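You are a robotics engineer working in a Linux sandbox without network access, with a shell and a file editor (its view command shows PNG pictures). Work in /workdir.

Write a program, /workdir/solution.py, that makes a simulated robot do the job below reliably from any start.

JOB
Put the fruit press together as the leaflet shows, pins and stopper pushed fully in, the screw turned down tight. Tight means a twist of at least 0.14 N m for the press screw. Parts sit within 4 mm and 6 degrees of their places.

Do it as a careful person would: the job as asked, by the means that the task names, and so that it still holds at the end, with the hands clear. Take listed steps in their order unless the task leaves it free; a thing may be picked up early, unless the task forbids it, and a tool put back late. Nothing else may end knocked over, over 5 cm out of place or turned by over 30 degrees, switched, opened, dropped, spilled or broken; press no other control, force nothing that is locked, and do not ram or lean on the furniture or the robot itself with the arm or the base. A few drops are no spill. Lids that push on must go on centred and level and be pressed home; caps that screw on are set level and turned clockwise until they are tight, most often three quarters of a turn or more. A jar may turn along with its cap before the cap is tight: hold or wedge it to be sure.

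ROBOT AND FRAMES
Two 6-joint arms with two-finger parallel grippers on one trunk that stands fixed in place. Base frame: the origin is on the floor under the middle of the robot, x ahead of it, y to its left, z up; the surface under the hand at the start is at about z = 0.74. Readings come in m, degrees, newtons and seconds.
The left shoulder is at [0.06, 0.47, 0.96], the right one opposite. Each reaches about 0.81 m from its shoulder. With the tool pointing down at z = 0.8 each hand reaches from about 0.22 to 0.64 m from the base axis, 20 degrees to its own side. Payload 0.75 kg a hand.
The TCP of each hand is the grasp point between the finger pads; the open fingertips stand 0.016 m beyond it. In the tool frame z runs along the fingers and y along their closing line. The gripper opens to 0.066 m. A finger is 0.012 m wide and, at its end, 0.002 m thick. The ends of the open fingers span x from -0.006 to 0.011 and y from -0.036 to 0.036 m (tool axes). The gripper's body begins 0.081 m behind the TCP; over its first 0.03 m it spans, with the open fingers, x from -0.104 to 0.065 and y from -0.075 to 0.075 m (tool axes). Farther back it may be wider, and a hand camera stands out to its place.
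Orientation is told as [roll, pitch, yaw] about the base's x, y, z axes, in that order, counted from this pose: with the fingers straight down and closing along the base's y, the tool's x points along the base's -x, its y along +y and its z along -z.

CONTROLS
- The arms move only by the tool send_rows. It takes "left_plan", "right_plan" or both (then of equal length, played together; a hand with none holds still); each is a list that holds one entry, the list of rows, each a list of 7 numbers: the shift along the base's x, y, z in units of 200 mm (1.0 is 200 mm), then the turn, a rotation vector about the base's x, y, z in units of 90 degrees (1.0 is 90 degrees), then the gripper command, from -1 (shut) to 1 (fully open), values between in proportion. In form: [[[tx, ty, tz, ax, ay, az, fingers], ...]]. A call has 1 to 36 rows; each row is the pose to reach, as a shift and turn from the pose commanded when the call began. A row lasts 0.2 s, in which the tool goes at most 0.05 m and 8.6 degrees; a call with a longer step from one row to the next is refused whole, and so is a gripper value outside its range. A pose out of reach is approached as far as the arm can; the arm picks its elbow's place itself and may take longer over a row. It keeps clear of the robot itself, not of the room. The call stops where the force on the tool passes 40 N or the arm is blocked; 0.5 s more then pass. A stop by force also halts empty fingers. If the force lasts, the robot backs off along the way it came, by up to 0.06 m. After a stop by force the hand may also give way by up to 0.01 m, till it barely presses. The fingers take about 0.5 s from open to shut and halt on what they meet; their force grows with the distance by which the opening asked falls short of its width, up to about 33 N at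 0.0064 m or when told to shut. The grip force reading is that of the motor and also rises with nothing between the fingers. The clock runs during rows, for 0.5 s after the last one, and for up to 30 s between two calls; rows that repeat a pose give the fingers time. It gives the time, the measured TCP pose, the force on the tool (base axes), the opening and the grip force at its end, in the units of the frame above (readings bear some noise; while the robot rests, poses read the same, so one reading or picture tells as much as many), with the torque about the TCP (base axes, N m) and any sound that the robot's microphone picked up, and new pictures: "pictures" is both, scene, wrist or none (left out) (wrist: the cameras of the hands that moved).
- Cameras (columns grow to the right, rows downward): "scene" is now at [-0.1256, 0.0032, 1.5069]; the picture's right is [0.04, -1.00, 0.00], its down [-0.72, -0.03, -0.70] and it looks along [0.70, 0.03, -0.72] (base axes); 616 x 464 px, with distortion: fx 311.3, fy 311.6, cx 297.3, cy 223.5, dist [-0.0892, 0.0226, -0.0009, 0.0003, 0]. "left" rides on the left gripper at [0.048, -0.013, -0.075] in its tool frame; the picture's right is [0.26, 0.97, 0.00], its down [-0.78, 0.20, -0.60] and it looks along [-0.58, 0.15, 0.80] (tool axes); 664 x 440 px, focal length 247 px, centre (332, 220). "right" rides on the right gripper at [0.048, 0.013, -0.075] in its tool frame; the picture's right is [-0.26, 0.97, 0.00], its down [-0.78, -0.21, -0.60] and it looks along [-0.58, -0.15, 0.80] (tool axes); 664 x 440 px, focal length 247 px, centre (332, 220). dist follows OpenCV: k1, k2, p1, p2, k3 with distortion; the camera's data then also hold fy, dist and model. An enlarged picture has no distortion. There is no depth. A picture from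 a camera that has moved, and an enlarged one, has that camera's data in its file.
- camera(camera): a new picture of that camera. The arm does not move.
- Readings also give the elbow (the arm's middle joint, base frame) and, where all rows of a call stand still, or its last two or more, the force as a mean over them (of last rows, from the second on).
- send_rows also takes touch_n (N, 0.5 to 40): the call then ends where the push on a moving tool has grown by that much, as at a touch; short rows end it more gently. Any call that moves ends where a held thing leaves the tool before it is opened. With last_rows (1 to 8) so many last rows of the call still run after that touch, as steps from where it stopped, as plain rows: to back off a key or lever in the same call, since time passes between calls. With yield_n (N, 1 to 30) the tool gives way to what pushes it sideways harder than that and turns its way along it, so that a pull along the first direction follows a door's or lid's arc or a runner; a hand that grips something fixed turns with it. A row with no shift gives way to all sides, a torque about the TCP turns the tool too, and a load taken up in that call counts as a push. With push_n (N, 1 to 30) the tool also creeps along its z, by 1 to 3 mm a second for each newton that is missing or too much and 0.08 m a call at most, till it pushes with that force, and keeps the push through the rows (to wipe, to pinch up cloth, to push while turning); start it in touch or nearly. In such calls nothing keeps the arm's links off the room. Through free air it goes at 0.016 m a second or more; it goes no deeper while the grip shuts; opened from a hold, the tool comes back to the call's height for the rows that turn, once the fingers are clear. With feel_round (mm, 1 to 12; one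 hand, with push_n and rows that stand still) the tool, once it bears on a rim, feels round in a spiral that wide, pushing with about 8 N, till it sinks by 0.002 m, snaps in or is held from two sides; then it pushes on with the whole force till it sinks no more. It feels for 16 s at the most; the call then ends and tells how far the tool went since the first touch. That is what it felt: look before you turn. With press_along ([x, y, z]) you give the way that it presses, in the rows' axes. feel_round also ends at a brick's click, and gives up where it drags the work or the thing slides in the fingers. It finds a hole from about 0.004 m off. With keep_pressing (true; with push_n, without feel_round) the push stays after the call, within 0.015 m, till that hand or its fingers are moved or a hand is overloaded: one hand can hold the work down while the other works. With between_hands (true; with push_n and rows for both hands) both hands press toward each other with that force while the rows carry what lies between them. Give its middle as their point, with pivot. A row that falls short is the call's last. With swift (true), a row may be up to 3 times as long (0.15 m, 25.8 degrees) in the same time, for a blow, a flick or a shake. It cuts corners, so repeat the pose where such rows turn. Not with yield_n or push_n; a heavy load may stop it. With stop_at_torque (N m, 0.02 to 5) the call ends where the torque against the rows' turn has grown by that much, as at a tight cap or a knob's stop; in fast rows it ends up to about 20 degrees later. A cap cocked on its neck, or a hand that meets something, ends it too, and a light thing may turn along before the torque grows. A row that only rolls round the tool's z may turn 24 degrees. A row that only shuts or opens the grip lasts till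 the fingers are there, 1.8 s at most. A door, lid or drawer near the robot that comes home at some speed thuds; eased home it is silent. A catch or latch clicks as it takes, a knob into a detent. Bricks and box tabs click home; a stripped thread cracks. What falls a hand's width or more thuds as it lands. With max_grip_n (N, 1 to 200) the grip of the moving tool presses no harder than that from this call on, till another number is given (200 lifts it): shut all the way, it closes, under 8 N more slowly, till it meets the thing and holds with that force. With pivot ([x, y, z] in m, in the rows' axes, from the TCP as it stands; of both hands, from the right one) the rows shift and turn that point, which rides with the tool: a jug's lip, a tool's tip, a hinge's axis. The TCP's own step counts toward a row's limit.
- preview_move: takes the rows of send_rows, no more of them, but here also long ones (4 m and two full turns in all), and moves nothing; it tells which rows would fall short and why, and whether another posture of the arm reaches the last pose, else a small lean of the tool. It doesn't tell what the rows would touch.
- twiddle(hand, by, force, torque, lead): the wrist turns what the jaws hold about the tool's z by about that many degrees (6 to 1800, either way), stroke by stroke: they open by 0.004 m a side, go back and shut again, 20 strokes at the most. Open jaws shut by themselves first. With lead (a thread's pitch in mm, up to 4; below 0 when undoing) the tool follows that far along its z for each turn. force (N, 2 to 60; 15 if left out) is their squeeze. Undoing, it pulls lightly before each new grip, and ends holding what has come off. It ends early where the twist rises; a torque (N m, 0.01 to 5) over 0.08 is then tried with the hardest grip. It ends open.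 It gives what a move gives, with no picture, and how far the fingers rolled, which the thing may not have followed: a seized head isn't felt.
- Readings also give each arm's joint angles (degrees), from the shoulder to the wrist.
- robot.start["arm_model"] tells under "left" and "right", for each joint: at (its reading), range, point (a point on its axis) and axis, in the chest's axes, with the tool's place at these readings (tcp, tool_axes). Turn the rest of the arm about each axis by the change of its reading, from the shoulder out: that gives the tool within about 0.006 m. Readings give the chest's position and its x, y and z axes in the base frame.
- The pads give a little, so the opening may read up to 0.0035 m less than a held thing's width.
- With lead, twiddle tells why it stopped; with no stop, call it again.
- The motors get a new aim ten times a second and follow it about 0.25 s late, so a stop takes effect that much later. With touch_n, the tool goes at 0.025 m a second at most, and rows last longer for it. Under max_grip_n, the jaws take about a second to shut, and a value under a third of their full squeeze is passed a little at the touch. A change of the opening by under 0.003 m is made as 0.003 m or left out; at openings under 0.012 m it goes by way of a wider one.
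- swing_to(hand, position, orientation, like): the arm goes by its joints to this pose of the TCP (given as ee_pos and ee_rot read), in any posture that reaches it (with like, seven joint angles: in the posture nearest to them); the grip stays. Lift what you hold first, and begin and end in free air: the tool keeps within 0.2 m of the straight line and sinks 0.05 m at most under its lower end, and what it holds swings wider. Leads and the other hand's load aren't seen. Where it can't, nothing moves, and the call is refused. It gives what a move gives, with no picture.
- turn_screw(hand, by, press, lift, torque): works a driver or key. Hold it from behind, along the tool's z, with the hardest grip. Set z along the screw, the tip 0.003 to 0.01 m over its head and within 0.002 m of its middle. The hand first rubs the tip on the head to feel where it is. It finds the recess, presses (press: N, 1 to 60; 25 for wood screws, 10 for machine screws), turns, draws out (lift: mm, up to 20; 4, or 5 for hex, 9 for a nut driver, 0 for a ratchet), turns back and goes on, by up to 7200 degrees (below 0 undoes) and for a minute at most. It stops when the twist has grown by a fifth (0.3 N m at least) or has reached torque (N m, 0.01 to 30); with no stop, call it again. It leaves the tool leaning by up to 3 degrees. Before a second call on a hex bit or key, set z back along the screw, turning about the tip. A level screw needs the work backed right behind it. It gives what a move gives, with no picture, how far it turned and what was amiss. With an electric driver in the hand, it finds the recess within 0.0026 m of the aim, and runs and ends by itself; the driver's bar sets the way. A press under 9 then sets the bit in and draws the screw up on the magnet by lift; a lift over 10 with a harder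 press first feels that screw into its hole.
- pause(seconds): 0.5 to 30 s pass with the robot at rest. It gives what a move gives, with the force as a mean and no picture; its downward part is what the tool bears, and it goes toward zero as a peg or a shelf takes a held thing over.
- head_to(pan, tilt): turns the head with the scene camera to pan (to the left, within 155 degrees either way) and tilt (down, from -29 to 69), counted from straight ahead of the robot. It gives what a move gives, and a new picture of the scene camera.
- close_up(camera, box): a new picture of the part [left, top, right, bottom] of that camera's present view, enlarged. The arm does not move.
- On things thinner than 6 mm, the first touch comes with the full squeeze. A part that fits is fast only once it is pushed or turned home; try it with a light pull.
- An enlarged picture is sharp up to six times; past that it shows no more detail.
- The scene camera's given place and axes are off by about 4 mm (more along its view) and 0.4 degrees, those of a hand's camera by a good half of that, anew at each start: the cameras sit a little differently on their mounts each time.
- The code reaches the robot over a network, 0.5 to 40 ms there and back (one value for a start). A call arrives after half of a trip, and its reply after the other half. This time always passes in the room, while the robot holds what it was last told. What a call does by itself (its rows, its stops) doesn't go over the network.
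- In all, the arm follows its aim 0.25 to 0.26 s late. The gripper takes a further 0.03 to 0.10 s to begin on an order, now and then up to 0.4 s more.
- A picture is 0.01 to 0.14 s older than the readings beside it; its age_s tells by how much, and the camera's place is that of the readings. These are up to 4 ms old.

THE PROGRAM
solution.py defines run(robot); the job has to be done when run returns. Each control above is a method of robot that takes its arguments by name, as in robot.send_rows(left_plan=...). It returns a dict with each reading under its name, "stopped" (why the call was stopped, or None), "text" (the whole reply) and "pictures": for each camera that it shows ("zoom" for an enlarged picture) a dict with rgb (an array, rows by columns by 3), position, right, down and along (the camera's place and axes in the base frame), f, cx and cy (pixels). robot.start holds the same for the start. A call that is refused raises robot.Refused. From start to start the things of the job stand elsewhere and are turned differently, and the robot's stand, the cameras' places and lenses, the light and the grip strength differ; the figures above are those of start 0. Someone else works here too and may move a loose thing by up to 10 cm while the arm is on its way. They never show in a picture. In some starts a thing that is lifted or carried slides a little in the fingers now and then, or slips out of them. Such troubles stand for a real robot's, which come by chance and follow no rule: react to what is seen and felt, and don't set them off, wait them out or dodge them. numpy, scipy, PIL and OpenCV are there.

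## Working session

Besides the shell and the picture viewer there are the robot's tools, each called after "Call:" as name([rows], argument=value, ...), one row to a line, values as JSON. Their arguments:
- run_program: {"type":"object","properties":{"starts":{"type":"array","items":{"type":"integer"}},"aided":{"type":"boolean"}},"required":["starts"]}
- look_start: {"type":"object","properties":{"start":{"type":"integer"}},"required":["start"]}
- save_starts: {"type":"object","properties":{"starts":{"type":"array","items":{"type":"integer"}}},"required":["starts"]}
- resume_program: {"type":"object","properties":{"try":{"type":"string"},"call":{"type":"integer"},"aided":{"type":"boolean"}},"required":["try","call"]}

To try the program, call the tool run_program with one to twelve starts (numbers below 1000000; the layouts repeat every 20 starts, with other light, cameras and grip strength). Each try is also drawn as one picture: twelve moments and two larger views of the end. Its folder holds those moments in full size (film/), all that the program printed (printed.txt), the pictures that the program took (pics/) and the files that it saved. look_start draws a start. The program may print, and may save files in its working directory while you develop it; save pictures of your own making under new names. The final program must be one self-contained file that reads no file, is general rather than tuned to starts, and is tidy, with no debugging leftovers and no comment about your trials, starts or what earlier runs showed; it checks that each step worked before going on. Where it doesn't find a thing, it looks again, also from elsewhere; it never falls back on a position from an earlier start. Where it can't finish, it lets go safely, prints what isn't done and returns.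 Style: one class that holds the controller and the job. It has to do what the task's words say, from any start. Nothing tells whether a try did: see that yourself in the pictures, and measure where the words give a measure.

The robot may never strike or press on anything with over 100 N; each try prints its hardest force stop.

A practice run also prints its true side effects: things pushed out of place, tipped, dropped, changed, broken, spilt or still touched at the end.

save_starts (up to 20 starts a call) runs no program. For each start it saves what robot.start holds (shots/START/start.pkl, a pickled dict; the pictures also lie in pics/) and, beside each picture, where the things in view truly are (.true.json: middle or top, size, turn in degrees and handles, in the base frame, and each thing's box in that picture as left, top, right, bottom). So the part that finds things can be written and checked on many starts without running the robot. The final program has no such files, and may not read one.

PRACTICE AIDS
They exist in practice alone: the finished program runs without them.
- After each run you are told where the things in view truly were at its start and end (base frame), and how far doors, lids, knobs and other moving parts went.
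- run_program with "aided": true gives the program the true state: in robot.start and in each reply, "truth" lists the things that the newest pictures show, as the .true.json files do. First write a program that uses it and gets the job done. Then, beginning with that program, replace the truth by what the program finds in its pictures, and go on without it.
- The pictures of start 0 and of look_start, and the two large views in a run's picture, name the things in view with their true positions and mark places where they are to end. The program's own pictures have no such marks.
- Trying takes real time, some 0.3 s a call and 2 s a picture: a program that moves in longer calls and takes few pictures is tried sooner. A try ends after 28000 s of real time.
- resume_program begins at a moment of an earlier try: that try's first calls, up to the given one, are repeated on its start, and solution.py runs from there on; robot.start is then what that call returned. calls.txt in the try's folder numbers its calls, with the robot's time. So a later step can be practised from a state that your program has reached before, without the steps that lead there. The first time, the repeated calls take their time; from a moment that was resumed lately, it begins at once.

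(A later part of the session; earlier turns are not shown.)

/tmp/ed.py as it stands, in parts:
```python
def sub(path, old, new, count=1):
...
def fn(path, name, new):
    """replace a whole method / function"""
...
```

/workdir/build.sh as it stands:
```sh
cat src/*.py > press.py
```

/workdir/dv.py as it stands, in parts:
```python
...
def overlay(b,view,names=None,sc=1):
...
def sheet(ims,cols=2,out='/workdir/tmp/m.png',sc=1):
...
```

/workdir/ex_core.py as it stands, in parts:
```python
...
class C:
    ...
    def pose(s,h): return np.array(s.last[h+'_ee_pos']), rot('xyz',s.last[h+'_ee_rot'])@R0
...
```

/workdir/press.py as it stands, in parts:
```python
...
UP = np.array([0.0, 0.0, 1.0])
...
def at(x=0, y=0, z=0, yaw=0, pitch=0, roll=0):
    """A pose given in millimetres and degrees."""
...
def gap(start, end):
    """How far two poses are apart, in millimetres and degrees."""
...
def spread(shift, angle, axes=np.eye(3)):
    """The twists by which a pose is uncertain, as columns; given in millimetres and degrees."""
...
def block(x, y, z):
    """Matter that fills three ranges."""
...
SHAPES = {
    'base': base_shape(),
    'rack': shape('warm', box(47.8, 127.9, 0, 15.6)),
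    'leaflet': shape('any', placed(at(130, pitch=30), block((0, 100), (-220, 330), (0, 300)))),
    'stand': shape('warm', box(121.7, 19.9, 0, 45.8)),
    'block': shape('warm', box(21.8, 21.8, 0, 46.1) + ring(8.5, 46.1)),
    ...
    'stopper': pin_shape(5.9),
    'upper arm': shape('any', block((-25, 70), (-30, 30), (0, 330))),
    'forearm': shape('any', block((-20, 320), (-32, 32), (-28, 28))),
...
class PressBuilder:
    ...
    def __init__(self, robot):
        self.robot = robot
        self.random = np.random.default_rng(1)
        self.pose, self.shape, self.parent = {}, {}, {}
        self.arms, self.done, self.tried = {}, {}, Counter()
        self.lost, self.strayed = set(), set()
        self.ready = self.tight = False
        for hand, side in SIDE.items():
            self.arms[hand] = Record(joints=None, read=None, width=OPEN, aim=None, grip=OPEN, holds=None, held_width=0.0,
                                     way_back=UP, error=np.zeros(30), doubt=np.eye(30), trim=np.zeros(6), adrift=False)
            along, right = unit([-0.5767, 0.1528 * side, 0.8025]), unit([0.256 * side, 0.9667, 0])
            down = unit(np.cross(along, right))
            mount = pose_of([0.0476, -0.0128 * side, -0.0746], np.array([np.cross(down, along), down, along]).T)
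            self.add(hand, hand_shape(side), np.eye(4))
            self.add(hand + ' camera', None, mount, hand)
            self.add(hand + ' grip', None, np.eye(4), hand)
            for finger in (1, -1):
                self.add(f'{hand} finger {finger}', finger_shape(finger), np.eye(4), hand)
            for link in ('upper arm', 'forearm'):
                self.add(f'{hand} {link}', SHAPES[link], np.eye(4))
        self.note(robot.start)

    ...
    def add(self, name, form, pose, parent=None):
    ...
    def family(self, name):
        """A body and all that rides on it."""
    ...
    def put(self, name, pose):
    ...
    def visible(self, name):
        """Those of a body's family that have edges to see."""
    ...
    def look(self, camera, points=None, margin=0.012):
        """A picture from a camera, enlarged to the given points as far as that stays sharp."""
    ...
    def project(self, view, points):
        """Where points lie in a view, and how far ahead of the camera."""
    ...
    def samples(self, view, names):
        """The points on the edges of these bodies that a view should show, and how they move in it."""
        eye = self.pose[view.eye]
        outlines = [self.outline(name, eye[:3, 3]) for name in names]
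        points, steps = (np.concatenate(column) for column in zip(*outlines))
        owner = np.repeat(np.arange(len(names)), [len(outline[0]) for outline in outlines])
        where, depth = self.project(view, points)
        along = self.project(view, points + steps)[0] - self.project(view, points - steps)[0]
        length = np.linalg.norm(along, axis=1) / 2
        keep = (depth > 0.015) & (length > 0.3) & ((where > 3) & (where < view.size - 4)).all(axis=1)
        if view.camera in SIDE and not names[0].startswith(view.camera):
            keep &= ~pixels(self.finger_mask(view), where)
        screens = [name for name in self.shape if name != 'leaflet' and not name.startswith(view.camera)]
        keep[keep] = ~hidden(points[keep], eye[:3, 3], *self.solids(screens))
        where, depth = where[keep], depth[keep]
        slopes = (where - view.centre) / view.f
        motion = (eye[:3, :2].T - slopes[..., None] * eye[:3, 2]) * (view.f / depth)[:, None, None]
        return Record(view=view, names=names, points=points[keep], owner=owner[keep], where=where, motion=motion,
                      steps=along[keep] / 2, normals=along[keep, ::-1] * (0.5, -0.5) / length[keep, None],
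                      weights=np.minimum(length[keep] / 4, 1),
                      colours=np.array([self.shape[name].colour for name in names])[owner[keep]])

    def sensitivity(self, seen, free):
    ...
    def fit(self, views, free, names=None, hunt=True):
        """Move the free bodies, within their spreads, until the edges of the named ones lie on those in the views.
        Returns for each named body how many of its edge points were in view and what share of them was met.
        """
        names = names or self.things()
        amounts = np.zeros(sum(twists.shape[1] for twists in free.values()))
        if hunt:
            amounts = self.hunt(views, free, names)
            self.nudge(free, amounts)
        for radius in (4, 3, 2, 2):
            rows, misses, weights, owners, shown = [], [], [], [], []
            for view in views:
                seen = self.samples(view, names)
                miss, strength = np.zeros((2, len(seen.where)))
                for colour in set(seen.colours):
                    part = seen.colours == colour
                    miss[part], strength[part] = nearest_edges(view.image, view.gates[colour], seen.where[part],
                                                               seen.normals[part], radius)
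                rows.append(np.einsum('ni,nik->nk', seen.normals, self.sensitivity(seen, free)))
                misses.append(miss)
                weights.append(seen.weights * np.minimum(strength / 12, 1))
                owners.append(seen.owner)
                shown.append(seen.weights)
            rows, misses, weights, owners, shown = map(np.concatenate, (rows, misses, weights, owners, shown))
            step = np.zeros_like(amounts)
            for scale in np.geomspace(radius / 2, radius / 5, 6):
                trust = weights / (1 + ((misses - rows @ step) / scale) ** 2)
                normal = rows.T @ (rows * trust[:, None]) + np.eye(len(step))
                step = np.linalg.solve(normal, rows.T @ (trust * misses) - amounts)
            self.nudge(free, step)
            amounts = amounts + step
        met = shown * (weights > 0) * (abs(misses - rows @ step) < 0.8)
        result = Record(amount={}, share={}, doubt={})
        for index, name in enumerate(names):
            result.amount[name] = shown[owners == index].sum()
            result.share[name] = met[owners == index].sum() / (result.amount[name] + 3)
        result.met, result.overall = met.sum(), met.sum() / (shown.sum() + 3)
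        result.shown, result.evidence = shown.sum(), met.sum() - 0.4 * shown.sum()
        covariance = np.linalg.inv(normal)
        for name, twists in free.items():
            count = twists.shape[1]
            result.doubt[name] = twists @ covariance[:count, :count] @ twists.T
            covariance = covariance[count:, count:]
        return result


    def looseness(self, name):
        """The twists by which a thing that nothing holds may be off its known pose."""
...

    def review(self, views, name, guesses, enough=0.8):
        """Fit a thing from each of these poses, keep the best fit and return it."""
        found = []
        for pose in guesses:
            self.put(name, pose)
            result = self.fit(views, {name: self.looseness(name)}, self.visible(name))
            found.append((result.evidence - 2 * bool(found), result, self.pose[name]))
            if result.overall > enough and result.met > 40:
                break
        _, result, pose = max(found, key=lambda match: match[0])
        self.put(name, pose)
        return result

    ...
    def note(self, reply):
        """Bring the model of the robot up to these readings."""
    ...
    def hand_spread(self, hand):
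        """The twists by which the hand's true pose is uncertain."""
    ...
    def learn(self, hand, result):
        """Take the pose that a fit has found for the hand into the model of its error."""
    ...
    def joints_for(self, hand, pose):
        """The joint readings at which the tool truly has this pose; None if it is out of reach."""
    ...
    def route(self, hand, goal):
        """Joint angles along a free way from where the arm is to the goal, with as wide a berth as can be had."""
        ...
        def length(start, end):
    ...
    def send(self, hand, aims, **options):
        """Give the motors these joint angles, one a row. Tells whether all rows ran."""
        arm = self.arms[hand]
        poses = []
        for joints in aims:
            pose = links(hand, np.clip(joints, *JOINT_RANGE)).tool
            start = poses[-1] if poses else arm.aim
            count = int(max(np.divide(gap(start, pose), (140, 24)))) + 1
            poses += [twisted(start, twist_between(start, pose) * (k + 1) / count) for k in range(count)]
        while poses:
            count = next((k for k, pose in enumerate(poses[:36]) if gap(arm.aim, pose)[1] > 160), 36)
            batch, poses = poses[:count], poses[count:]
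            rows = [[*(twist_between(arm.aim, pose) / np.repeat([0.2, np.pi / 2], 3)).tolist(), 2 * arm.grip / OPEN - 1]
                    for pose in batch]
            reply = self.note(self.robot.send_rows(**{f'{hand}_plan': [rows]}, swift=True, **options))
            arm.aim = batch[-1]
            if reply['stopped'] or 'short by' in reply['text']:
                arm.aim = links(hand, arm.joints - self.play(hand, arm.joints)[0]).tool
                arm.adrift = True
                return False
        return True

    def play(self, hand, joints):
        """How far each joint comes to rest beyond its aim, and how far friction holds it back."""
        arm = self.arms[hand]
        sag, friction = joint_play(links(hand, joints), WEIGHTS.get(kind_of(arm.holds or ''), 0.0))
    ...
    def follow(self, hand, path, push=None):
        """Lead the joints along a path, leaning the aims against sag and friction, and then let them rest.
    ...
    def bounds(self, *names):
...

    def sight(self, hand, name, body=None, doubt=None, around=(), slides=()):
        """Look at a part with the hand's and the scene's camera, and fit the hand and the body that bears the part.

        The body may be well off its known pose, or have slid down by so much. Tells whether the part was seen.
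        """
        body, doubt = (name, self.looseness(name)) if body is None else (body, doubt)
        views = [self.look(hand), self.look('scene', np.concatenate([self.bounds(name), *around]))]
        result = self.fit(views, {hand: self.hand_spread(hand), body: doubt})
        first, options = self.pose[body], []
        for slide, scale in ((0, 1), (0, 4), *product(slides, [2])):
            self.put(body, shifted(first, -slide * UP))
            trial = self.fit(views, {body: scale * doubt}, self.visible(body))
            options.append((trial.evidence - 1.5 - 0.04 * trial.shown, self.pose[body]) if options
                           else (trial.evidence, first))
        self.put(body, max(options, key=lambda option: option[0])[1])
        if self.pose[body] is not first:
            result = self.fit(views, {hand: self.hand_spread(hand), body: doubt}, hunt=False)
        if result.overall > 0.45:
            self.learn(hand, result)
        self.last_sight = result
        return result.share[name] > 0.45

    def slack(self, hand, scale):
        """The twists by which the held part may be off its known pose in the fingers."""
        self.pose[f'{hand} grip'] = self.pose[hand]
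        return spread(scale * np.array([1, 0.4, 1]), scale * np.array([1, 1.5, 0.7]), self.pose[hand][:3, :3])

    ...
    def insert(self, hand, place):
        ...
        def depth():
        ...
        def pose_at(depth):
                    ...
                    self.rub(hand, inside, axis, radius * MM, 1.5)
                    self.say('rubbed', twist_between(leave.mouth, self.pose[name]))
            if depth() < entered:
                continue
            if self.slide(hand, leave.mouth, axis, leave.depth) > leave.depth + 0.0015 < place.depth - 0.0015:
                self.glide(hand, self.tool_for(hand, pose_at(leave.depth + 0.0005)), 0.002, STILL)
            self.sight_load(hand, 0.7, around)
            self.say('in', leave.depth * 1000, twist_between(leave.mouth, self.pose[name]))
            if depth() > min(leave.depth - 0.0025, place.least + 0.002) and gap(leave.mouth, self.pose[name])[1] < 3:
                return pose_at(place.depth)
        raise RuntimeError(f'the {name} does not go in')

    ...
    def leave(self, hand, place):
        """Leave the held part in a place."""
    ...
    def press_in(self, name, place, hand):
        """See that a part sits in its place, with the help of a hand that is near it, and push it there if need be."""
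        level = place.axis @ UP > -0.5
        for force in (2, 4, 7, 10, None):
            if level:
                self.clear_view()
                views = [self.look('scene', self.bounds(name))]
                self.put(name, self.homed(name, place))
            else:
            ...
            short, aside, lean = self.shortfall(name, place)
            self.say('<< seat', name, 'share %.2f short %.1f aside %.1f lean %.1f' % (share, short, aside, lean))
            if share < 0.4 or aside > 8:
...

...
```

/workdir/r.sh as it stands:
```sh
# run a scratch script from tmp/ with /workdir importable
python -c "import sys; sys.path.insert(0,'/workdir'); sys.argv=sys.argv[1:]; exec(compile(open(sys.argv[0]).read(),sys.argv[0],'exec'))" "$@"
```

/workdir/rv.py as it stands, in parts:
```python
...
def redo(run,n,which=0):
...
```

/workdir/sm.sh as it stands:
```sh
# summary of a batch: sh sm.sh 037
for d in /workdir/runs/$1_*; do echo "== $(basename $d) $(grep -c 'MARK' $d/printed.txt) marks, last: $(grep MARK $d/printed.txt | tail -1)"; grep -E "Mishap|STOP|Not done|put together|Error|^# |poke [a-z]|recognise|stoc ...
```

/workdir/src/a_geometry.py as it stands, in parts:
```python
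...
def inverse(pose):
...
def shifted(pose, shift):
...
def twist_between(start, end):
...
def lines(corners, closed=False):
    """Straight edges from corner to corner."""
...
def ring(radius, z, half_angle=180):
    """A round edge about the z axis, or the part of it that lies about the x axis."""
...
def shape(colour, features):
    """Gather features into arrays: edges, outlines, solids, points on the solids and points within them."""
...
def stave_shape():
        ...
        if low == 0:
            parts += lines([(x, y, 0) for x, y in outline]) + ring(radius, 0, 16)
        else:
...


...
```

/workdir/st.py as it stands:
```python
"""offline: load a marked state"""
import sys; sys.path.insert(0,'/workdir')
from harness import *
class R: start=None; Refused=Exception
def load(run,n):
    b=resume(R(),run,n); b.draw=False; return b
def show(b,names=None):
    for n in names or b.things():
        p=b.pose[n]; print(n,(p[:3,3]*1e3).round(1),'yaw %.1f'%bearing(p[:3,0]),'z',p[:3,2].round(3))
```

```bash
cd /workdir; cp -r src old/src_042; cat > tmp/e1.py <<'E'
from ed import *
# level evidence
sub('b','''                      weights=np.minimum(length[keep] / 4, 1),
''','''                      weights=np.minimum(length[keep] / 4, 1),
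                      level=abs(steps[keep, 2]) < 0.5 * np.linalg.norm(steps[keep], axis=1),
''')
sub('b','''rows, misses, weights, owners, shown = [], [], [], [], []''','''rows, misses, weights, owners, shown, level = [], [], [], [], [], []''')
sub('b','''                shown.append(seen.weights)
            rows, misses, weights, owners, shown = map(np.concatenate, (rows, misses, weights, owners, shown))''','''                shown.append(seen.weights)
                level.append(seen.level)
            rows, misses, weights, owners, shown = map(np.concatenate, (rows, misses, weights, owners, shown))''')
sub('b','''        covariance = np.linalg.inv(normal)''','''        result.level_evidence = (met - 0.4 * shown) @ np.concatenate(level)
        covariance = np.linalg.inv(normal)''')
sub('a','''            parts += lines([(x, y, 0) for x, y in outline]) + ring(radius, 0, 16)''','''            parts += lines([(x, y, 0) for x, y in outline]) + ring(radius, 0, 16)''')
E
sh r.sh tmp/e1.py; sh build.sh
cat > tmp/t1.py <<'E'
from rv import *
for run,n in (('038_start43',278),('040_start41',285),('042_start46',236),('042_start45',391),('042_start45',225),('042_start52',167)):
    b,views,free,names=redo(run,n,0)
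    if int(run[:3])<42:
        for k in ('pin 0','pin 1','stopper'): b.pose[k]=b.pose[k]@at(z=35)
    body=list(free)[1]; doubt=free[body]
    r=b.fit(views,free); first=b.pose[body]; name=b.family(body)[-1]
    print(run,n,body,name,'share %.2f'%r.share[name])
    p0=b.pose[name]
    for slide,scale in ((0,1),(0,4),*product((.004,.008,.012,.017),(1,2))):
        b.put(body,shifted(first,-slide*UP))
        t=b.fit(views,{body:scale*doubt},b.visible(body))
        print('   ',slide,scale,'ev %.1f lev %.1f shown %.0f'%(t.evidence,t.level_evidence,t.shown),(twist_between(p0,b.pose[name])*S6).round(1))
E
sh r.sh tmp/t1.py
```

```text
038_start43 278 left grip stave 2 share 0.59
    0 1 ev 22.6 lev -6.4 shown 116 [ 0.1 -0.  -0.9 -0.1 -0.2 -0.4]
    0 4 ev 31.2 lev -9.4 shown 117 [-5.7 -0.2  0.2 -0.2  3.  -0.7]
    0.004 1 ev 26.8 lev -1.8 shown 118 [ 0.   0.1 -4.5 -0.1 -0.2 -0.6]
    0.004 2 ev 34.8 lev -7.0 shown 118 [-5.6 -0.  -4.2 -0.2  2.9 -0.4]
    0.008 1 ev 39.0 lev -1.4 shown 120 [-5.4  0.1 -8.  -0.2  2.7 -0.4]
    0.008 2 ev 42.0 lev -1.4 shown 120 [-5.8  0.1 -8.  -0.2  2.9 -0.5]
    0.012 1 ev 48.5 lev 3.5 shown 126 [ -6.5   0.4 -13.4  -0.2   3.3  -0.5]
    0.012 2 ev 52.1 lev 13.1 shown 127 [ -7.    0.3 -13.5  -0.2   3.6  -0.5]
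    0.017 1 ev 29.2 lev -3.6 shown 122 [ -0.2   0.5 -15.2  -0.1  -0.   -0.6]
    0.017 2 ev 49.4 lev 10.4 shown 127 [ -6.9   0.4 -13.7  -0.1   3.6  -0.5]
040_start41 285 right grip screw share 0.26
    0 1 ev -3.8 lev -3.6 shown 55 [0.2 0.3 0.1 0.2 0.  0.1]
    0 4 ev -2.7 lev -3.5 shown 54 [0.  0.8 0.2 0.5 0.1 0.4]
    0.004 1 ev -7.6 lev -7.2 shown 53 [ 0.5  0.2 -3.3  0.2 -1.  -0.1]
    0.004 2 ev -9.2 lev -9.8 shown 52 [-0.  -0.3 -3.4 -0.1 -0.8 -0.2]
    0.008 1 ev 2.8 lev 0.8 shown 52 [-0.  -0.3 -8.4 -0.3 -0.1  0.1]
    0.008 2 ev 2.6 lev 2.2 shown 50 [  1.8  -0.3 -10.5  -0.1   0.1   0.3]
    0.012 1 ev 7.7 lev 7.3 shown 49 [  0.3   0.3 -12.1  -0.1  -0.7   0.4]
    0.012 2 ev 8.3 lev 5.3 shown 50 [ -0.    0.8 -12.1   0.2  -0.6   0.9]
    0.017 1 ev 1.2 lev -0.6 shown 46 [  0.   -0.1 -15.5   0.   -0.4  -0.1]
    0.017 2 ev 1.2 lev 0.4 shown 46 [ -0.4   0.3 -14.8   0.2   0.   -0.6]
042_start46 236 left grip stave 0 share 0.68
    0 1 ev 23.9 lev 7.1 shown 85 [-0.1 -0.   0.1 -0.  -0.1 -0.1]
    0 4 ev 27.3 lev 10.1 shown 84 [-0.8 -0.   0.5  0.2  0.8 -0.7]
    0.004 1 ev 25.4 lev 5.4 shown 89 [ 2.8 -0.1 -2.8  0.  -1.2 -0.2]
    0.004 2 ev 30.5 lev 9.1 shown 86 [ 0.  -0.  -0.1 -0.   0.  -0.1]
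    0.008 1 ev 15.0 lev -0.8 shown 95 [-1.  -0.3 -8.4 -0.1  0.5 -0.6]
    0.008 2 ev 32.0 lev 7.2 shown 95 [ 6.3 -0.2 -6.   0.1 -3.1 -0.7]
    0.012 1 ev 19.0 lev -1.8 shown 100 [ -0.5  -0.3 -12.   -0.1   0.3  -0.3]
    0.012 2 ev 17.0 lev -1.8 shown 100 [ -1.1  -0.2 -12.1  -0.    0.7  -0.4]
    0.017 1 ev 3.8 lev -8.8 shown 108 [ -0.5  -0.3 -17.3  -0.1   0.1  -0.3]
    0.017 2 ev 7.2 lev -9.2 shown 107 [ -1.4  -0.4 -16.9  -0.1   0.8  -0.8]
042_start45 391 plunger plunger share 0.44
    0 1 ev 11.0 lev 2.6 shown 120 [-2.5 -0.2 -0.9 -0.  -0.4  0. ]
    0 4 ev 34.4 lev 20.4 shown 124 [ 3.9  0.5 -4.5  0.2 -1.  -0. ]
    0.004 1 ev 20.0 lev 7.6 shown 120 [ 1.8  0.2 -4.5  0.  -0.1 -0. ]
    0.004 2 ev 34.4 lev 20.4 shown 124 [ 3.8  0.5 -4.6  0.2 -0.9 -0. ]
    0.008 1 ev 9.6 lev 1.2 shown 116 [ 2.8  0.2 -7.7 -0.   0.7 -0. ]
    0.008 2 ev 25.4 lev 13.0 shown 119 [ 1.8  0.5 -5.   0.2  0.  -0. ]
    0.012 1 ev -7.2 lev -18.0 shown 108 [  1.   -0.  -12.1  -0.1   0.4  -0. ]
    0.012 2 ev 8.0 lev 1.6 shown 110 [  6.1   0.4 -10.6  -0.    0.7  -0. ]
    0.017 1 ev -6.8 lev -15.2 shown 97 [ -0.4  -0.1 -17.2  -0.1  -0.1   0. ]
    0.017 2 ev 0.6 lev -6.8 shown 96 [ -0.4  -0.1 -17.6   0.   -0.2  -0. ]
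042_start45 225 left grip stave 0 share 0.55
    0 1 ev 15.1 lev 6.1 shown 82 [ 0.1  0.  -0.2  0.1  0.2  0.1]
    0 4 ev 20.8 lev 9.6 shown 85 [ 0.5  0.2 -0.9  0.6  1.  -0.1]
    0.004 1 ev 15.7 lev 3.5 shown 88 [ 1.8 -0.  -1.7  0.1 -0.7  0.4]
    0.004 2 ev 19.8 lev 5.8 shown 85 [ 1.1  0.1 -1.2  0.3  0.1  0.2]
    0.008 1 ev 4.4 lev -5.8 shown 94 [ 1.2 -0.1 -7.8  0.1 -0.5  0.1]
    0.008 2 ev 11.0 lev 5.2 shown 95 [ 5.7 -0.1 -5.4  0.2 -3.2  0.2]
    0.012 1 ev 0.0 lev -5.8 shown 95 [  0.9  -0.  -11.6   0.1  -0.2  -0. ]
    0.012 2 ev 17.8 lev 3.8 shown 98 [ 10.5  -0.3 -10.   -0.1  -4.4  -0. ]
    0.017 1 ev -3.2 lev -7.4 shown 103 [  1.2  -0.  -16.7   0.1  -0.5   0. ]
    0.017 2 ev -0.4 lev -5.0 shown 101 [  1.2  -0.  -16.3   0.2  -0.5  -0.2]
042_start52 167 left grip stave 7 share 0.94
    0 1 ev 57.0 lev 14.6 shown 100 [ 0.  0. -0.  0. -0. -0.]
    0 4 ev 58.0 lev 15.6 shown 100 [ 0.1  0.  -0.   0.  -0.1 -0. ]
    0.004 1 ev 48.6 lev 7.6 shown 101 [ 0.4 -0.1 -1.2 -0.1 -0.2  0. ]
    0.004 2 ev 57.0 lev 14.6 shown 100 [ 0.1  0.  -0.   0.  -0.1 -0. ]
    0.008 1 ev 35.6 lev -7.8 shown 106 [ 0.2 -0.1 -7.9 -0.  -0.1 -0. ]
    0.008 2 ev 37.0 lev -5.8 shown 105 [ 0.1 -0.1 -6.  -0.  -0.  -0. ]
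    0.012 1 ev 33.4 lev -7.2 shown 109 [  0.1  -0.1 -12.   -0.   -0.   -0. ]
    0.012 2 ev 32.4 lev -8.2 shown 109 [  0.1  -0.1 -12.    0.    0.   -0. ]
    0.017 1 ev 29.9 lev -7.1 shown 115 [  0.2  -0.2 -16.9   0.   -0.   -0. ]
    0.017 2 ev 28.3 lev -8.7 shown 114 [  0.1  -0.2 -15.6   0.   -0.   -0. ]
```

```bash
cd /workdir; grep -h "^# " runs/03[6-9]*/printed.txt runs/04*/printed.txt | sed 's/^# [0-9]* //' | sed 's/[0-9.-]\+/N/g' | cut -c1-170 | sort | uniq -c | sort -rn | head -30; grep -h "left the\|slip" runs/03[6-9]*/printed.txt runs/04*/printed.txt | head
```

```text
     20 right hand out of reach, approached as far as the arm can: row N (row N: joint N at its end (N is at the shoulder); short by N m and N degrees)
     20 left hand out of reach, approached as far as the arm can: row N (row N: the arm would meet the robot's body; short by N m and N degrees)
     19 STOP stopped in row N (right hand): the force on the tool passed its limit at N N (the readings are from after the stop); the commanded pose is now the measured one
      3 right hand out of reach, approached as far as the arm can: row N (row N: the arm is stretched; short by N m and N degrees)
      3 heard: thud
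      2 STOP stopped in row N (left hand): the held thing left the tool; the commanded pose is now the measured one
      1 right hand out of reach, approached as far as the arm can: row N (row N: the arm can't take that pose from this posture; short by N m and N de
      1 left hand out of reach, approached as far as the arm can: row N (row N: the arm can't take that pose from this posture; short by N m and N deg
      1 STOP stopped in row N (right hand): the held thing left the tool; the commanded pose is now the measured one
      1 STOP stopped in row N (right hand): the arm was blocked; the commanded pose is now the measured one
# 165 STOP stopped in row 7 (left hand): the held thing left the tool; the commanded pose is now the measured one
# 458 STOP stopped in row 4 (right hand): the held thing left the tool; the commanded pose is now the measured one
# 282 STOP stopped in row 5 (left hand): the held thing left the tool; the commanded pose is now the measured one
Mishap: the wide hoop has slipped out of the fingers.
```

```bash
cd /workdir; sh sm.sh 042 170 22 | grep -v "^[0-9]* recognise" | head -90
```

```text
== 042_start45 38 marks, last: == MARK mishap 656 t 1199.2
# 3 right hand out of reach, approached as far as the arm can: row 6 (row 6: joint 5 at its end (1 is at the shoulder); short by 0.007 m and 0.0 degrees)
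45 stock cradle 0.801 229.165
Mishap: the wide hoop is not where it was.
282 stock wide hoop 0.125 252.0
388 poke plunger 2.0 left [ 0.37 -0.6  -0.71] 9.5
404 stock stave 5 0.723 61.979
445 stock plunger 0.794 31.0
Mishap: the pin 1 cannot be put in as it is held.
570 stock pin 1 0.527 52.0
# 574 left hand out of reach, approached as far as the arm can: row 31 (row 31: the arm would meet the robot's body; short by 0.009 m and 1.0 degrees)
# 575 left hand out of reach, approached as far as the arm can: row 1 (row 1: the arm would meet the robot's body; short by 0.012 m and 1.0 degrees)
Mishap: the left arm was stopped on its way.
# 583 left hand out of reach, approached as far as the arm can: row 31 (row 31: the arm would meet the robot's body; short by 0.008 m and 1.0 degrees)
# 584 left hand out of reach, approached as far as the arm can: row 1 (row 1: the arm would meet the robot's body; short by 0.014 m and 2.0 degrees)
Mishap: the left arm was stopped on its way.
# 592 left hand out of reach, approached as far as the arm can: row 31 (row 31: the arm would meet the robot's body; short by 0.008 m and 1.0 degrees)
# 593 left hand out of reach, approached as far as the arm can: row 1 (row 1: the arm would meet the robot's body; short by 0.018 m and 2.0 degrees)
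Mishap: the left arm was stopped on its way.
# 601 left hand out of reach, approached as far as the arm can: row 31 (row 31: the arm would meet the robot's body; short by 0.004 m and 0.0 degrees)
# 602 left hand out of reach, approached as far as the arm can: row 1 (row 1: the arm would meet the robot's body; short by 0.015 m and 2.0 degrees)
== 042_start46 29 marks, last: == MARK mishap 1085 t 2763.3
290 stock stave 0 0.478 64.805
301 stock stave 6 0.488 78.496
303 stock stave 7 0.705 88.627
304 poke stave 7 2.0 right [ 0.47  0.77 -0.42] 22.5
314 poke stave 6 41.848 left [ 0.67 -0.47 -0.57] 28.5
325 poke stave 6 12.406 left [ 0.67 -0.47 -0.57] 18.0
336 poke stave 6 10.688 left [ 0.65 -0.5  -0.57] 12.5
380 stock stave 1 0.833 68.483
381 stock stave 6 0.79 81.001
382 stock stave 7 0.308 91.083
== 042_start47 19 marks, last: == MARK stopper 682 t 1211.3
# 3 right hand out of reach, approached as far as the arm can: row 4 (row 4: joint 5 at its end (1 is at the shoulder); short by 0.006 m and 0.0 degrees)
# 275 heard: thud
611 poke yoke 1.5 left [ 0.94 -0.21 -0.26] 8.5
The press is put together.
== 042_start49 32 marks, last: == MARK mishap 497 t 802.4
# 3 right hand out of reach, approached as far as the arm can: row 6 (row 6: joint 5 at its end (1 is at the shoulder); short by 0.016 m and 0.0 degrees)
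# 282 STOP stopped in row 5 (left hand): the held thing left the tool; the commanded pose is now the measured one
Mishap: the wide hoop has slipped out of the fingers.
290 stock wide hoop 0.23 249.0
Mishap: the fingers have missed the wide hoop.
316 stock wide hoop 0.728 212.819
Mishap: the fingers have missed the wide hoop.
335 stock wide hoop 0.724 212.779
Mishap: the fingers have missed the wide hoop.
354 stock wide hoop 0.696 212.69
Mishap: the fingers have missed the wide hoop.
373 stock wide hoop 0.716 212.674
Mishap: the fingers have missed the wide hoop.
396 stock wide hoop 0.715 212.761
Mishap: the fingers have missed the wide hoop.
417 stock wide hoop 0.698 212.813
Mishap: the fingers have missed the wide hoop.
436 stock wide hoop 0.719 212.738
== 042_start51 27 marks, last: == MARK stopper 1076 t 2030.8
# 3 right hand out of reach, approached as far as the arm can: row 4 (row 4: the arm is stretched; short by 0.018 m and 0.0 degrees)
45 stock pin 0 0.809 59.847
288 stock stave 2 0.838 69.29
289 poke stave 2 4.507 left [ 0.27 -0.87 -0.42] 21.5
327 poke wide hoop 1.0 right [ 0.41  0.4  -0.82] 9.0
344 stock stave 1 0.76 72.0
# 653 STOP stopped in row 6 (right hand): the arm was blocked; the commanded pose is now the measured one
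Mishap: the right arm was stopped on its way.
# 660 STOP stopped in row 6 (right hand): the force on the tool passed its limit at 40 N (the readings are from after the stop); the commanded pose is now the measured on
704 stock screw 0.681 102.276
827 poke yoke 3.259 left [-0.02 -0.97 -0.26] 12.0
Mishap: the pin 1 is not where it was.
862 stock pin 1 0.563 51.946
Mishap: the pin 0 is not where it was.
871 stock pin 0 0.63 50.981
Mishap: the pin 1 is not where it was.
955 stock pin 1 0.648 50.911
# 1029 left hand out of reach, approached as far as the arm can: row 26 (row 26: the arm can't take that pose from this posture; short by 0.004 m and 1.0 deg
The press is put together.
== 042_start52 21 marks, last: == MARK stopper 781 t 1432.0
# 3 right hand out of reach, approached as far as the arm can: row 4 (row 4: the arm is stretched; short by 0.019 m and 0.0 degrees)
296 stock stave 0 0.726 62.581
297 stock stave 4 0.671 51.733
298 poke stave 0 2.738 left [ 0.34 -0.62 -0.71] 19.0
309 poke stave 4 3.339 left [ 0.82  0.07 -0.57] 19.5
387 stock stave 4 0.831 38.502
566 stock yoke 0.765 240.0
683 poke yoke 3.026 left [-0.01 -0.97 -0.26] 12.5
Mishap: the pin 1 is not where it was.
716 stock screw 0.688 102.064
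717 stock pin 1 0.836 51.735
785 stock stave 5 0.812 60.979
786 stock screw 0.676 101.076
```

```bash
cd /workdir; sed -n '/^827 /,/^1076 /p' runs/042_start51/printed.txt | cut -c1-200 | head -60; grep -n "" runs/042_start52/printed.txt | sed -n '/poke yoke/,$p' | cut -c1-200 | head -24
```

```text
827 yoke off -5.856
827 poke yoke 3.259 left [-0.02 -0.97 -0.26] 12.0
830   sight yoke all 0.61 part 0.72/286 hand [-0.7 -0.6  0.6  0.   0.1  0.1] part [-0.4 -0.2  0.3 -0.  -0.1 -0.1] w 0.0
834 poked [ 0.8  2.  -0.4  0.2 -0.3 -0.3]
838 yoke off 0.377
838 regrip pin 0 0.5
841   sight pin 0 all 0.71 part 0.69/48 hand [ 0.3  0.7  0.4 -0.  -0.  -0. ] part [-0.7  0.2 -0.2  0.  -1.  -0.2] w 39.0
849   sight pin 0 all 0.66 part 0.71/21 hand [ 0.   0.2 -0.  -0.  -0.  -0. ] part [-0.2  0.  -0.1 -0.1  0.3 -0. ] w 16.3
849 pushed 5 [ 0.3  0.2 -1.1  0.   0.1 -0.1]
854 << seat pin 0 share 0.54 short 1.5 aside 0.3 lean 4.6
854 regrip pin 1 0.991
857   sight pin 1 all 0.60 part 0.36/58 hand [ 0.  -0.3  0.2  0.   0.2 -0. ] part [-0.4  0.3  0.1  0.1  1.2 -0. ] w 38.0
Mishap: the pin 1 is not where it was.
== MARK mishap 857 t 1568.3
861 glance stave 3 0.59/74 screw 0.54/52 leaflet 0.00/0
862 stock pin 1 0.563 51.946
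== MARK ready 862 t 1577.4
863 yoke off -0.016
863 regrip pin 0 0.6
866   sight pin 0 all 0.70 part 0.37/44 hand [ 1.2  0.5 -0.   0.  -0.2 -0.2] part [-0.2  0.1  0.1  0.1  3.3 -0.9] w 37.3
Mishap: the pin 0 is not where it was.
== MARK mishap 866 t 1588.8
870 glance stave 3 0.59/74 pin 0 0.48/45 leaflet 0.00/0
871 stock pin 0 0.63 50.981
== MARK ready 871 t 1596.2
872 yoke off 0.055
872 regrip pin 0 0.6
875   sight pin 0 all 0.69 part 0.76/46 hand [ 0.2  0.8  0.3  0.  -0.   0.1] part [ 0.8  0.3 -0.  -0.  -1.1 -0. ] w 37.3
881   sight pin 0 all 0.68 part 0.75/21 hand [-0.   0.   0.  -0.  -0.1 -0.1] part [ 0.  -0.1 -0.1 -0.1  0.6 -0.2] w 16.3
881 pushed 5 [-0.4 -0.7 -1.3  0.   0.6 -0.2]
886 << seat pin 0 share 0.56 short 1.4 aside 0.4 lean 4.6
886 regrip pin 1 0.979
889   sight pin 1 all 0.64 part 0.74/64 hand [-0.  -0.3  0.4  0.1  0.3  0.1] part [ 0.7  0.2 -0.1  0.  -0.6 -0.6] w 38.0
897   sight pin 1 all 0.61 part 0.64/23 hand [ 0.5  0.3 -0.1 -0.   0.   0.1] part [ 0.3  0.4 -0.2  0.   0.6  0.2] w 16.3
897 pushed 5 [-0.3  0.8 -1.8  0.   0.8  0.3]
901 << seat pin 1 share 0.56 short 2.2 aside 0.5 lean 4.5
901 regrip pin 1 1.077
904   sight pin 1 all 0.64 part 0.72/56 hand [ 0.3 -0.1  0.1  0.1  0.2  0.1] part [ 0.3  0.3 -0.   0.  -0.  -0.4] w 38.3
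912   sight pin 1 all 0.65 part 0.69/23 hand [ 0.3  0.3  0.1 -0.   0.   0.1] part [0.5 0.4 0.4 0.  0.8 0.2] w 16.3
912 pushed 5 [-0.9  0.8  0.   0.   0.9  0.3]
916 << seat pin 1 share 0.58 short 1.9 aside 0.5 lean 3.9
916 regrip pin 1 1.23
919   sight pin 1 all 0.65 part 0.73/63 hand [ 0.3 -0.3  0.2  0.1  0.2  0. ] part [ 0.5  0.4 -0.   0.  -0.3 -0.4] w 38.3
925   sight pin 1 all 0.64 part 0.69/23 hand [0.4 0.2 0.  0.  0.1 0. ] part [ 0.2  0.3 -0.3  0.1  0.7  0.1] w 16.4
925 pushed 5 [-0.6  1.1 -1.5  0.   0.8 -0.1]
929 << seat pin 1 share 0.60 short 2.0 aside 0.5 lean 4.2
929 regrip pin 1 1.229
933   sight pin 1 all 0.67 part 0.59/51 hand [ 0.1 -0.3 -0.2  0.  -0.1 -0. ] part [ 0.6  0.3  0.1  0.1 -0.7 -0.6] w 38.4
941   sight pin 1 all 0.64 part 0.40/34 hand [ 0.5  0.2 -0.1  0.1  0.1  0. ] part [ 1.   0.1 -0.2  0.   0.4 -0.1] w 16.3
941 pushed 5 [ 0.3  0.9  0.2 -0.  -0.3 -0.2]
947 << seat pin 1 share 0.54 short 4.7 aside 0.5 lean 4.4
947 regrip pin 1 0.781
950   sight pin 1 all 0.67 part 0.33/51 hand [ 0.2 -0.2  0.4  0.1  0.3 -0.1] part [ 0.2  0.   0.2  0.2  2.6 -0.3] w 38.3
Mishap: the pin 1 is not where it was.
== MARK mishap 950 t 1774.0
954 glance pin 0 0.54/46 pin 1 0.58/59 leaflet 0.00/0
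955 stock pin 1 0.648 50.911
== MARK ready 955 t 1780.1
956 yoke off -0.034
956 regrip pin 0 0.7
359:683 poke yoke 3.026 left [-0.01 -0.97 -0.26] 12.5
360:686   sight yoke all 0.59 part 0.75/282 hand [-0.8 -0.8  1.6 -0.1 -0.   0. ] part [-0.4 -0.2  0.2  0.  -0.   0.1] w 0.0
361:690 poked [ 0.4  0.6 -3.9  0.4  0.2 -0.1]
362:694 yoke off 0.298
363:694 regrip pin 0 1.192
364:698   sight pin 0 all 0.62 part 0.82/46 hand [ 0.1  0.2  0.9 -0.1  0.3 -0.1] part [-1.1  0.2 -0.2  0.1 -0.5 -1. ] w 39.2
365:703   sight pin 0 all 0.59 part 0.84/22 hand [-1.1  0.4  0.7  0.1  0.1  0.1] part [-1.6  0.4  1.1  0.1  0.7  0.1] w 16.3
366:703 pushed 5 [-0.5  0.9 -0.   0.   0.6  0. ]
367:707 << seat pin 0 share 0.89 short 1.6 aside 0.4 lean 5.0
368:707 regrip pin 1 0.6
369:710   sight pin 1 all 0.58 part 0.39/59 hand [ 1.2  1.4  0.2  0.2  0.2 -0.2] part [-0.7  0.4  0.   0.4  1.2 -4. ] w 38.1
370:Mishap: the pin 1 is not where it was.
371:== MARK mishap 710 t 1304.8
372:715 glance stave 5 0.53/90 screw 0.38/34 pin 1 0.36/58 leaflet 0.00/0
373:716 stock screw 0.688 102.064
374:717 stock pin 1 0.836 51.735
375:== MARK ready 717 t 1316.2
376:718 yoke off 0.15
377:718 regrip pin 0 1.624
378:721   sight pin 0 all 0.63 part 0.80/43 hand [ 0.9  0.3  0.1 -0.  -0.2 -0.1] part [ 0.7  0.2  0.1  0.  -0.2 -0.4] w 38.3
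379:726   sight pin 0 all 0.65 part 0.75/21 hand [-0.2 -0.  -0.1 -0.  -0.  -0.1] part [-0.1 -0.2  0.1 -0.1  0.7 -0.2] w 16.3
380:726 pushed 5 [-0.2  0.2 -1.1  0.   0.6 -0.4]
381:730 << seat pin 0 share 0.87 short 1.4 aside 0.3 lean 5.2
382:730 regrip pin 1 0.6
```

```bash
cd /workdir; cat > tmp/t2.py <<'E'
from rv import *
ims=[]
for run,n in (('042_start51',857),('042_start51',866),('042_start52',710)):
    b,views,free,names=redo(run,n,0)
    body=list(free)[1]; doubt=free[body]
    r=b.fit(views,free); first=b.pose[body]; name=b.family(body)[-1]
    print(run,n,name,'share %.2f'%r.share[name], (inverse(b.pose['base'])@first)[:3,3]*1e3, first[:3,2])
    for v in views:
        im=overlay(b,v,sc=2); c=b.project(v,first[None,:3,3])[0][0]*2
        x,y=int(np.clip(c[0]-220,0,im.shape[1]-440)),int(np.clip(c[1]-200,0,im.shape[0]-400)); ims.append(im[y:y+400,x:x+440])
    for out in (0,1.5,3,4.5):
      for sc in (1,2):
        b.put(body,first@at(z=-out))
        t=b.fit(views,{body:sc*doubt},b.visible(body))
        print('   ',out,sc,'ev %.1f share %.2f shown %.0f'%(t.evidence,t.overall,t.shown),((inverse(b.pose['base'])@b.pose[body])[:3,3]*1e3).round(1),b.pose[body][:3,2].round(3))
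sheet([ims[i] for i in (0,2,4,1,3,5)],3)
E
sh r.sh tmp/t2.py
```

```text
042_start51 857 pin 1 share 0.68 [-2.56 98.27 59.9 ] [ 1.   -0.01  0.08]
    0 1 ev 19.0 share 0.69 shown 58 [-2.5 98.5 59.9] [ 1.   -0.01  0.08]
    0 2 ev 19.7 share 0.71 shown 57 [-2.4 98.8 60.1] [1.   0.   0.09]
    1.5 1 ev 18.0 share 0.67 shown 58 [-3.  98.4 60. ] [ 1.   -0.01  0.08]
    1.5 2 ev 20.7 share 0.72 shown 57 [-2.5 98.8 60.1] [1.   0.   0.09]
    3 1 ev 14.2 share 0.61 shown 58 [-4.1 98.5 60. ] [ 1.   -0.    0.07]
    3 2 ev 20.7 share 0.72 shown 57 [-2.6 98.8 60.1] [1.   0.   0.08]
    4.5 1 ev 4.9 share 0.46 shown 56 [-6.2 98.4 59.8] [ 1.   -0.01  0.05]
    4.5 2 ev 19.4 share 0.70 shown 59 [-3.6 98.5 60.5] [ 1.   -0.    0.09]
042_start51 866 pin 0 share 0.74 [ -1.48 -97.77  60.09] [ 1.   -0.01  0.08]
    0 1 ev 18.6 share 0.74 shown 47 [ -1.3 -97.7  60.1] [ 1.   -0.    0.09]
    0 2 ev 19.1 share 0.76 shown 46 [ -1.1 -97.4  60. ] [1.   0.   0.08]
    1.5 1 ev 16.6 share 0.71 shown 47 [ -1.9 -97.6  60.1] [ 1.   -0.01  0.08]
    1.5 2 ev 18.6 share 0.75 shown 46 [ -1.3 -97.5  60. ] [1.   0.   0.08]
    3 1 ev 16.6 share 0.71 shown 47 [ -2.7 -97.6  60.1] [ 1.   -0.01  0.08]
    3 2 ev 18.2 share 0.74 shown 47 [ -1.7 -97.5  60.2] [ 1.   -0.    0.09]
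    4.5 1 ev 14.9 share 0.68 shown 46 [ -3.6 -97.5  60. ] [ 1.   -0.01  0.07]
    4.5 2 ev 17.6 share 0.73 shown 46 [ -1.9 -97.5  60.1] [ 1.   -0.    0.08]
042_start52 710 pin 1 share 0.75 [-3.18 97.78 59.95] [ 1.   -0.    0.08]
    0 1 ev 23.3 share 0.76 shown 59 [-3.4 97.8 60. ] [ 1.   -0.    0.08]
    0 2 ev 22.4 share 0.74 shown 59 [-3.4 97.8 60.1] [ 1.   -0.    0.09]
    1.5 1 ev 24.3 share 0.77 shown 59 [-3.6 97.8 60. ] [ 1.   -0.    0.08]
    1.5 2 ev 22.4 share 0.74 shown 59 [-3.5 97.8 60.1] [ 1.   -0.    0.09]
    3 1 ev 23.6 share 0.76 shown 59 [-3.8 97.8 60. ] [ 1.   -0.    0.08]
    3 2 ev 23.4 share 0.76 shown 59 [-3.5 97.8 60.1] [ 1.   -0.    0.09]
    4.5 1 ev 20.0 share 0.70 shown 59 [-4.  97.8 60. ] [1.   0.   0.08]
    4.5 2 ev 23.4 share 0.76 shown 59 [-3.6 97.8 60.1] [ 1.   -0.    0.09]
```

View /workdir/tmp/m.png

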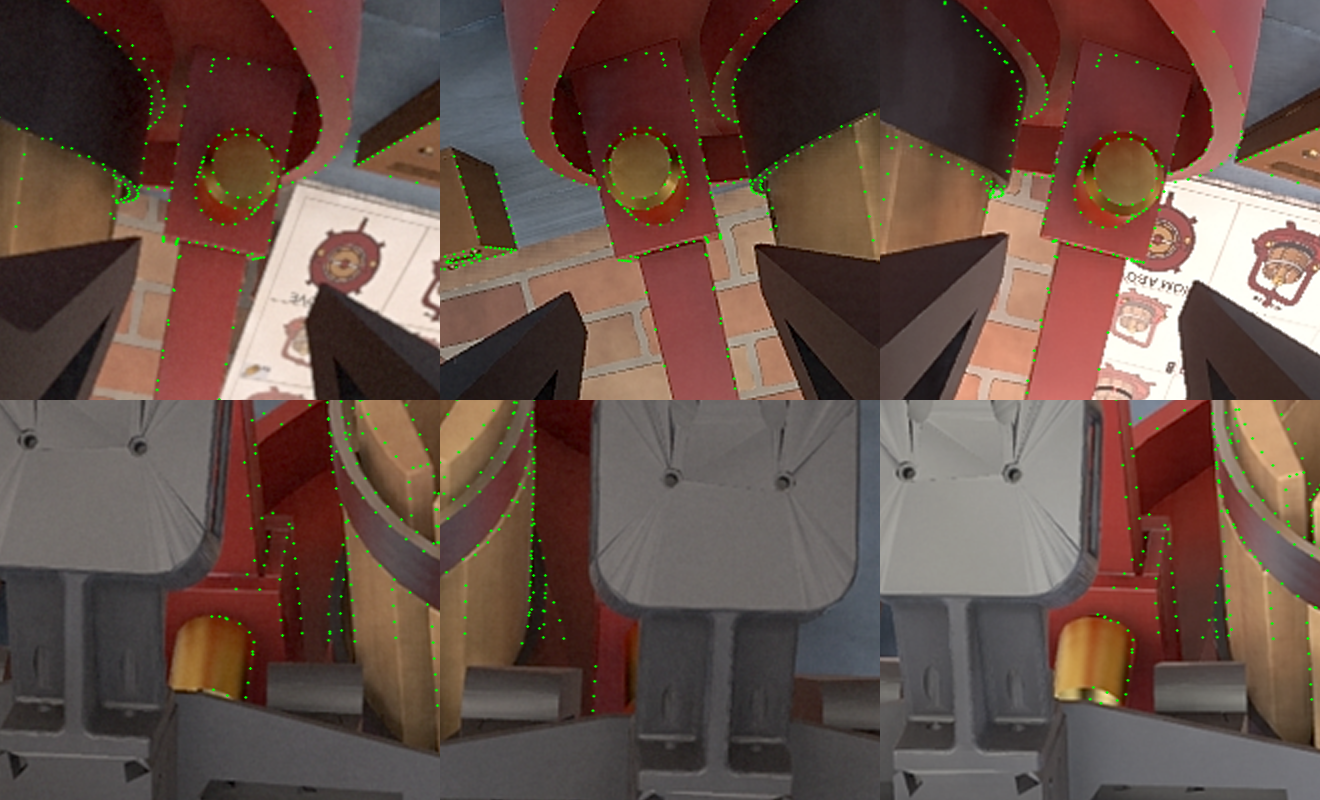

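```bash
cd /workdir; cat > tmp/e2.py <<'E'
from ed import *
fn('f','sight','''
    def sight(self, hand, name, body=None, doubt=None, around=(), slides=()):
        """Look at a part with the hand's and the scene's camera, and fit the hand and the body that bears the part.

        The body may be well off its known pose, or have slid down by so much; only level edges can vouch for that.
        Tells whether the part was seen.
        """
        body, doubt = (name, self.looseness(name)) if body is None else (body, doubt)
        views = [self.look(hand), self.look('scene', np.concatenate([self.bounds(name), *around]))]
        result = self.fit(views, {hand: self.hand_spread(hand), body: doubt})
        first = pose = self.pose[body]
        best = self.match(views, body)
        for slide, scale in ((0, 1), (0, 4), *product(slides, [2])):
            self.put(body, shifted(first, -slide * UP))
            trial = self.fit(views, {body: scale * doubt}, self.visible(body))
            vouched = abs(self.pose[body] - pose)[2, 3] < 0.0025 or trial.level_evidence > best.level_evidence + 4
            if vouched and trial.evidence > best.evidence + 1.5 + 0.04 * trial.shown:
                best, pose = trial, self.pose[body]
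        self.put(body, pose)
        if pose is not first:
            result = self.fit(views, {hand: self.hand_spread(hand), body: doubt}, hunt=False)
        if result.overall > 0.45:
            self.learn(hand, result)
        self.last_sight = result
        return result.share[name] > 0.45
''')
sub('c','''    def review(self''','''    def match(self, views, name):
        """How well a body meets the views just where it is known to be."""
        pose = self.pose[name]
        result = self.fit(views, {name: spread(0.01, 0.01)}, self.visible(name), hunt=False)
        self.put(name, pose)
        return result

    def review(self''')
# B
sub('f','''            if depth() > min(leave.depth - 0.0025, place.least + 0.002) and gap(leave.mouth, self.pose[name])[1] < 3:''',
'''            aside, lean = gap(pose_at(depth()), self.pose[name])
            if depth() > min(leave.depth - 0.0025, place.least + 0.002) and aside < 3 + place.lead / 0.02 and lean < 3:''')
# F
sub('d','''                arm.adrift = True
                return False''','''                arm.adrift = True
                if arm.holds and 'left the tool' in (reply['stopped'] or ''):
                    name, arm.holds = arm.holds, None
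                    self.parent[name] = None
                    self.lost.add(name)
                    raise RuntimeError(f'the {name} has slipped out of the fingers')
                return False''')
# I
fn('d','travel','''
    def path_to(self, hand, pose, pace):
        """Joint angles, a row apart, along a free way to a pose."""
        path, start, goal = [], self.arms[hand].joints, self.joints_for(hand, pose)
        if goal is None:
            raise RuntimeError(f'the {hand} hand cannot reach its goal')
        for joints in self.route(hand, goal):
            count = int(abs((joints - start) / (3.2, 3, 3.5, 7, 6.5, 10)).max() / pace) + 3
            share = (1 - np.cos(np.linspace(0, np.pi, count + 1)[1:])) / 4 + np.linspace(0, 0.5, count + 1)[1:]
            path += list(start + share[:, None] * (joints - start))
            start = joints
        return path

    def travel(self, hand, pose):
        """Go to a pose by a free way. The joints' friction alone can stop a quick move; it then goes on slowly.

        After a stop the motors' aim is not well known, and a short first stretch shows where it is.
        """
        arm = self.arms[hand]
        for pace in (1, 0.5, 0.3):
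            if arm.adrift:
                self.follow(hand, self.path_to(hand, pose, 0.5)[:8])
                arm.adrift = True
            if self.follow(hand, self.path_to(hand, pose, pace)):
                return
        raise RuntimeError(f'the {hand} arm was stopped on its way')
''')
# H
sub('a',"""    'upper arm':""","""    'trunk': shape('any', block((-100, 175), (-600, 600), (740, 845))),
    'upper arm':""")
sub('b',"""        self.note(robot.start)""","""        self.add('trunk', SHAPES['trunk'], np.eye(4))
        self.note(robot.start)""")
E
sh r.sh tmp/e2.py; sh build.sh; grep -n "trunk\|leaflet" press.py | cut -c1-150; sed -n '/^5[56][0-9] /p' runs/042_start45/printed.txt | cut -c1-170 | head -40
```

```text
356:    'leaflet': shape('any', placed(at(130, pitch=30), block((0, 100), (-220, 330), (0, 300)))),
370:    'trunk': shape('any', block((-100, 175), (-600, 600), (740, 845))),
581:        self.add('trunk', SHAPES['trunk'], np.eye(4))
696:        screens = [name for name in self.shape if name != 'leaflet' and not name.startswith(view.camera)]
848:        for frame, sizes in zip(*self.solids([thing for thing in self.others(name) if thing != 'leaflet'])):
1253:        self.add('leaflet', SHAPES['leaflet'], at(), 'rack')
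1980:        """Go through the leaflet's steps that are not done yet."""
551 leave inf 0.024
552 slid 0 [ 0.5 -0.9 12.8 -0.3 -0.2 -0. ]
553 slid 0 [-0.8  1.2 27.1 -0.1  0.  -0.1]
555   sight pin 1 all 0.46 part 0.48/16 hand [0. 0. 0. 0. 0. 0.] part [ 0.1  0.2 -0.9  0.1  1.   0.1] w 16.4
558   sight pin 1 all 0.52 part 0.52/15 hand [0. 0. 0. 0. 0. 0.] part [-0.1 -0.1 -0.1  0.  -0.1 -0. ] w 16.4
569 glance pin 1 0.16/38 leaflet 0.00/0
```

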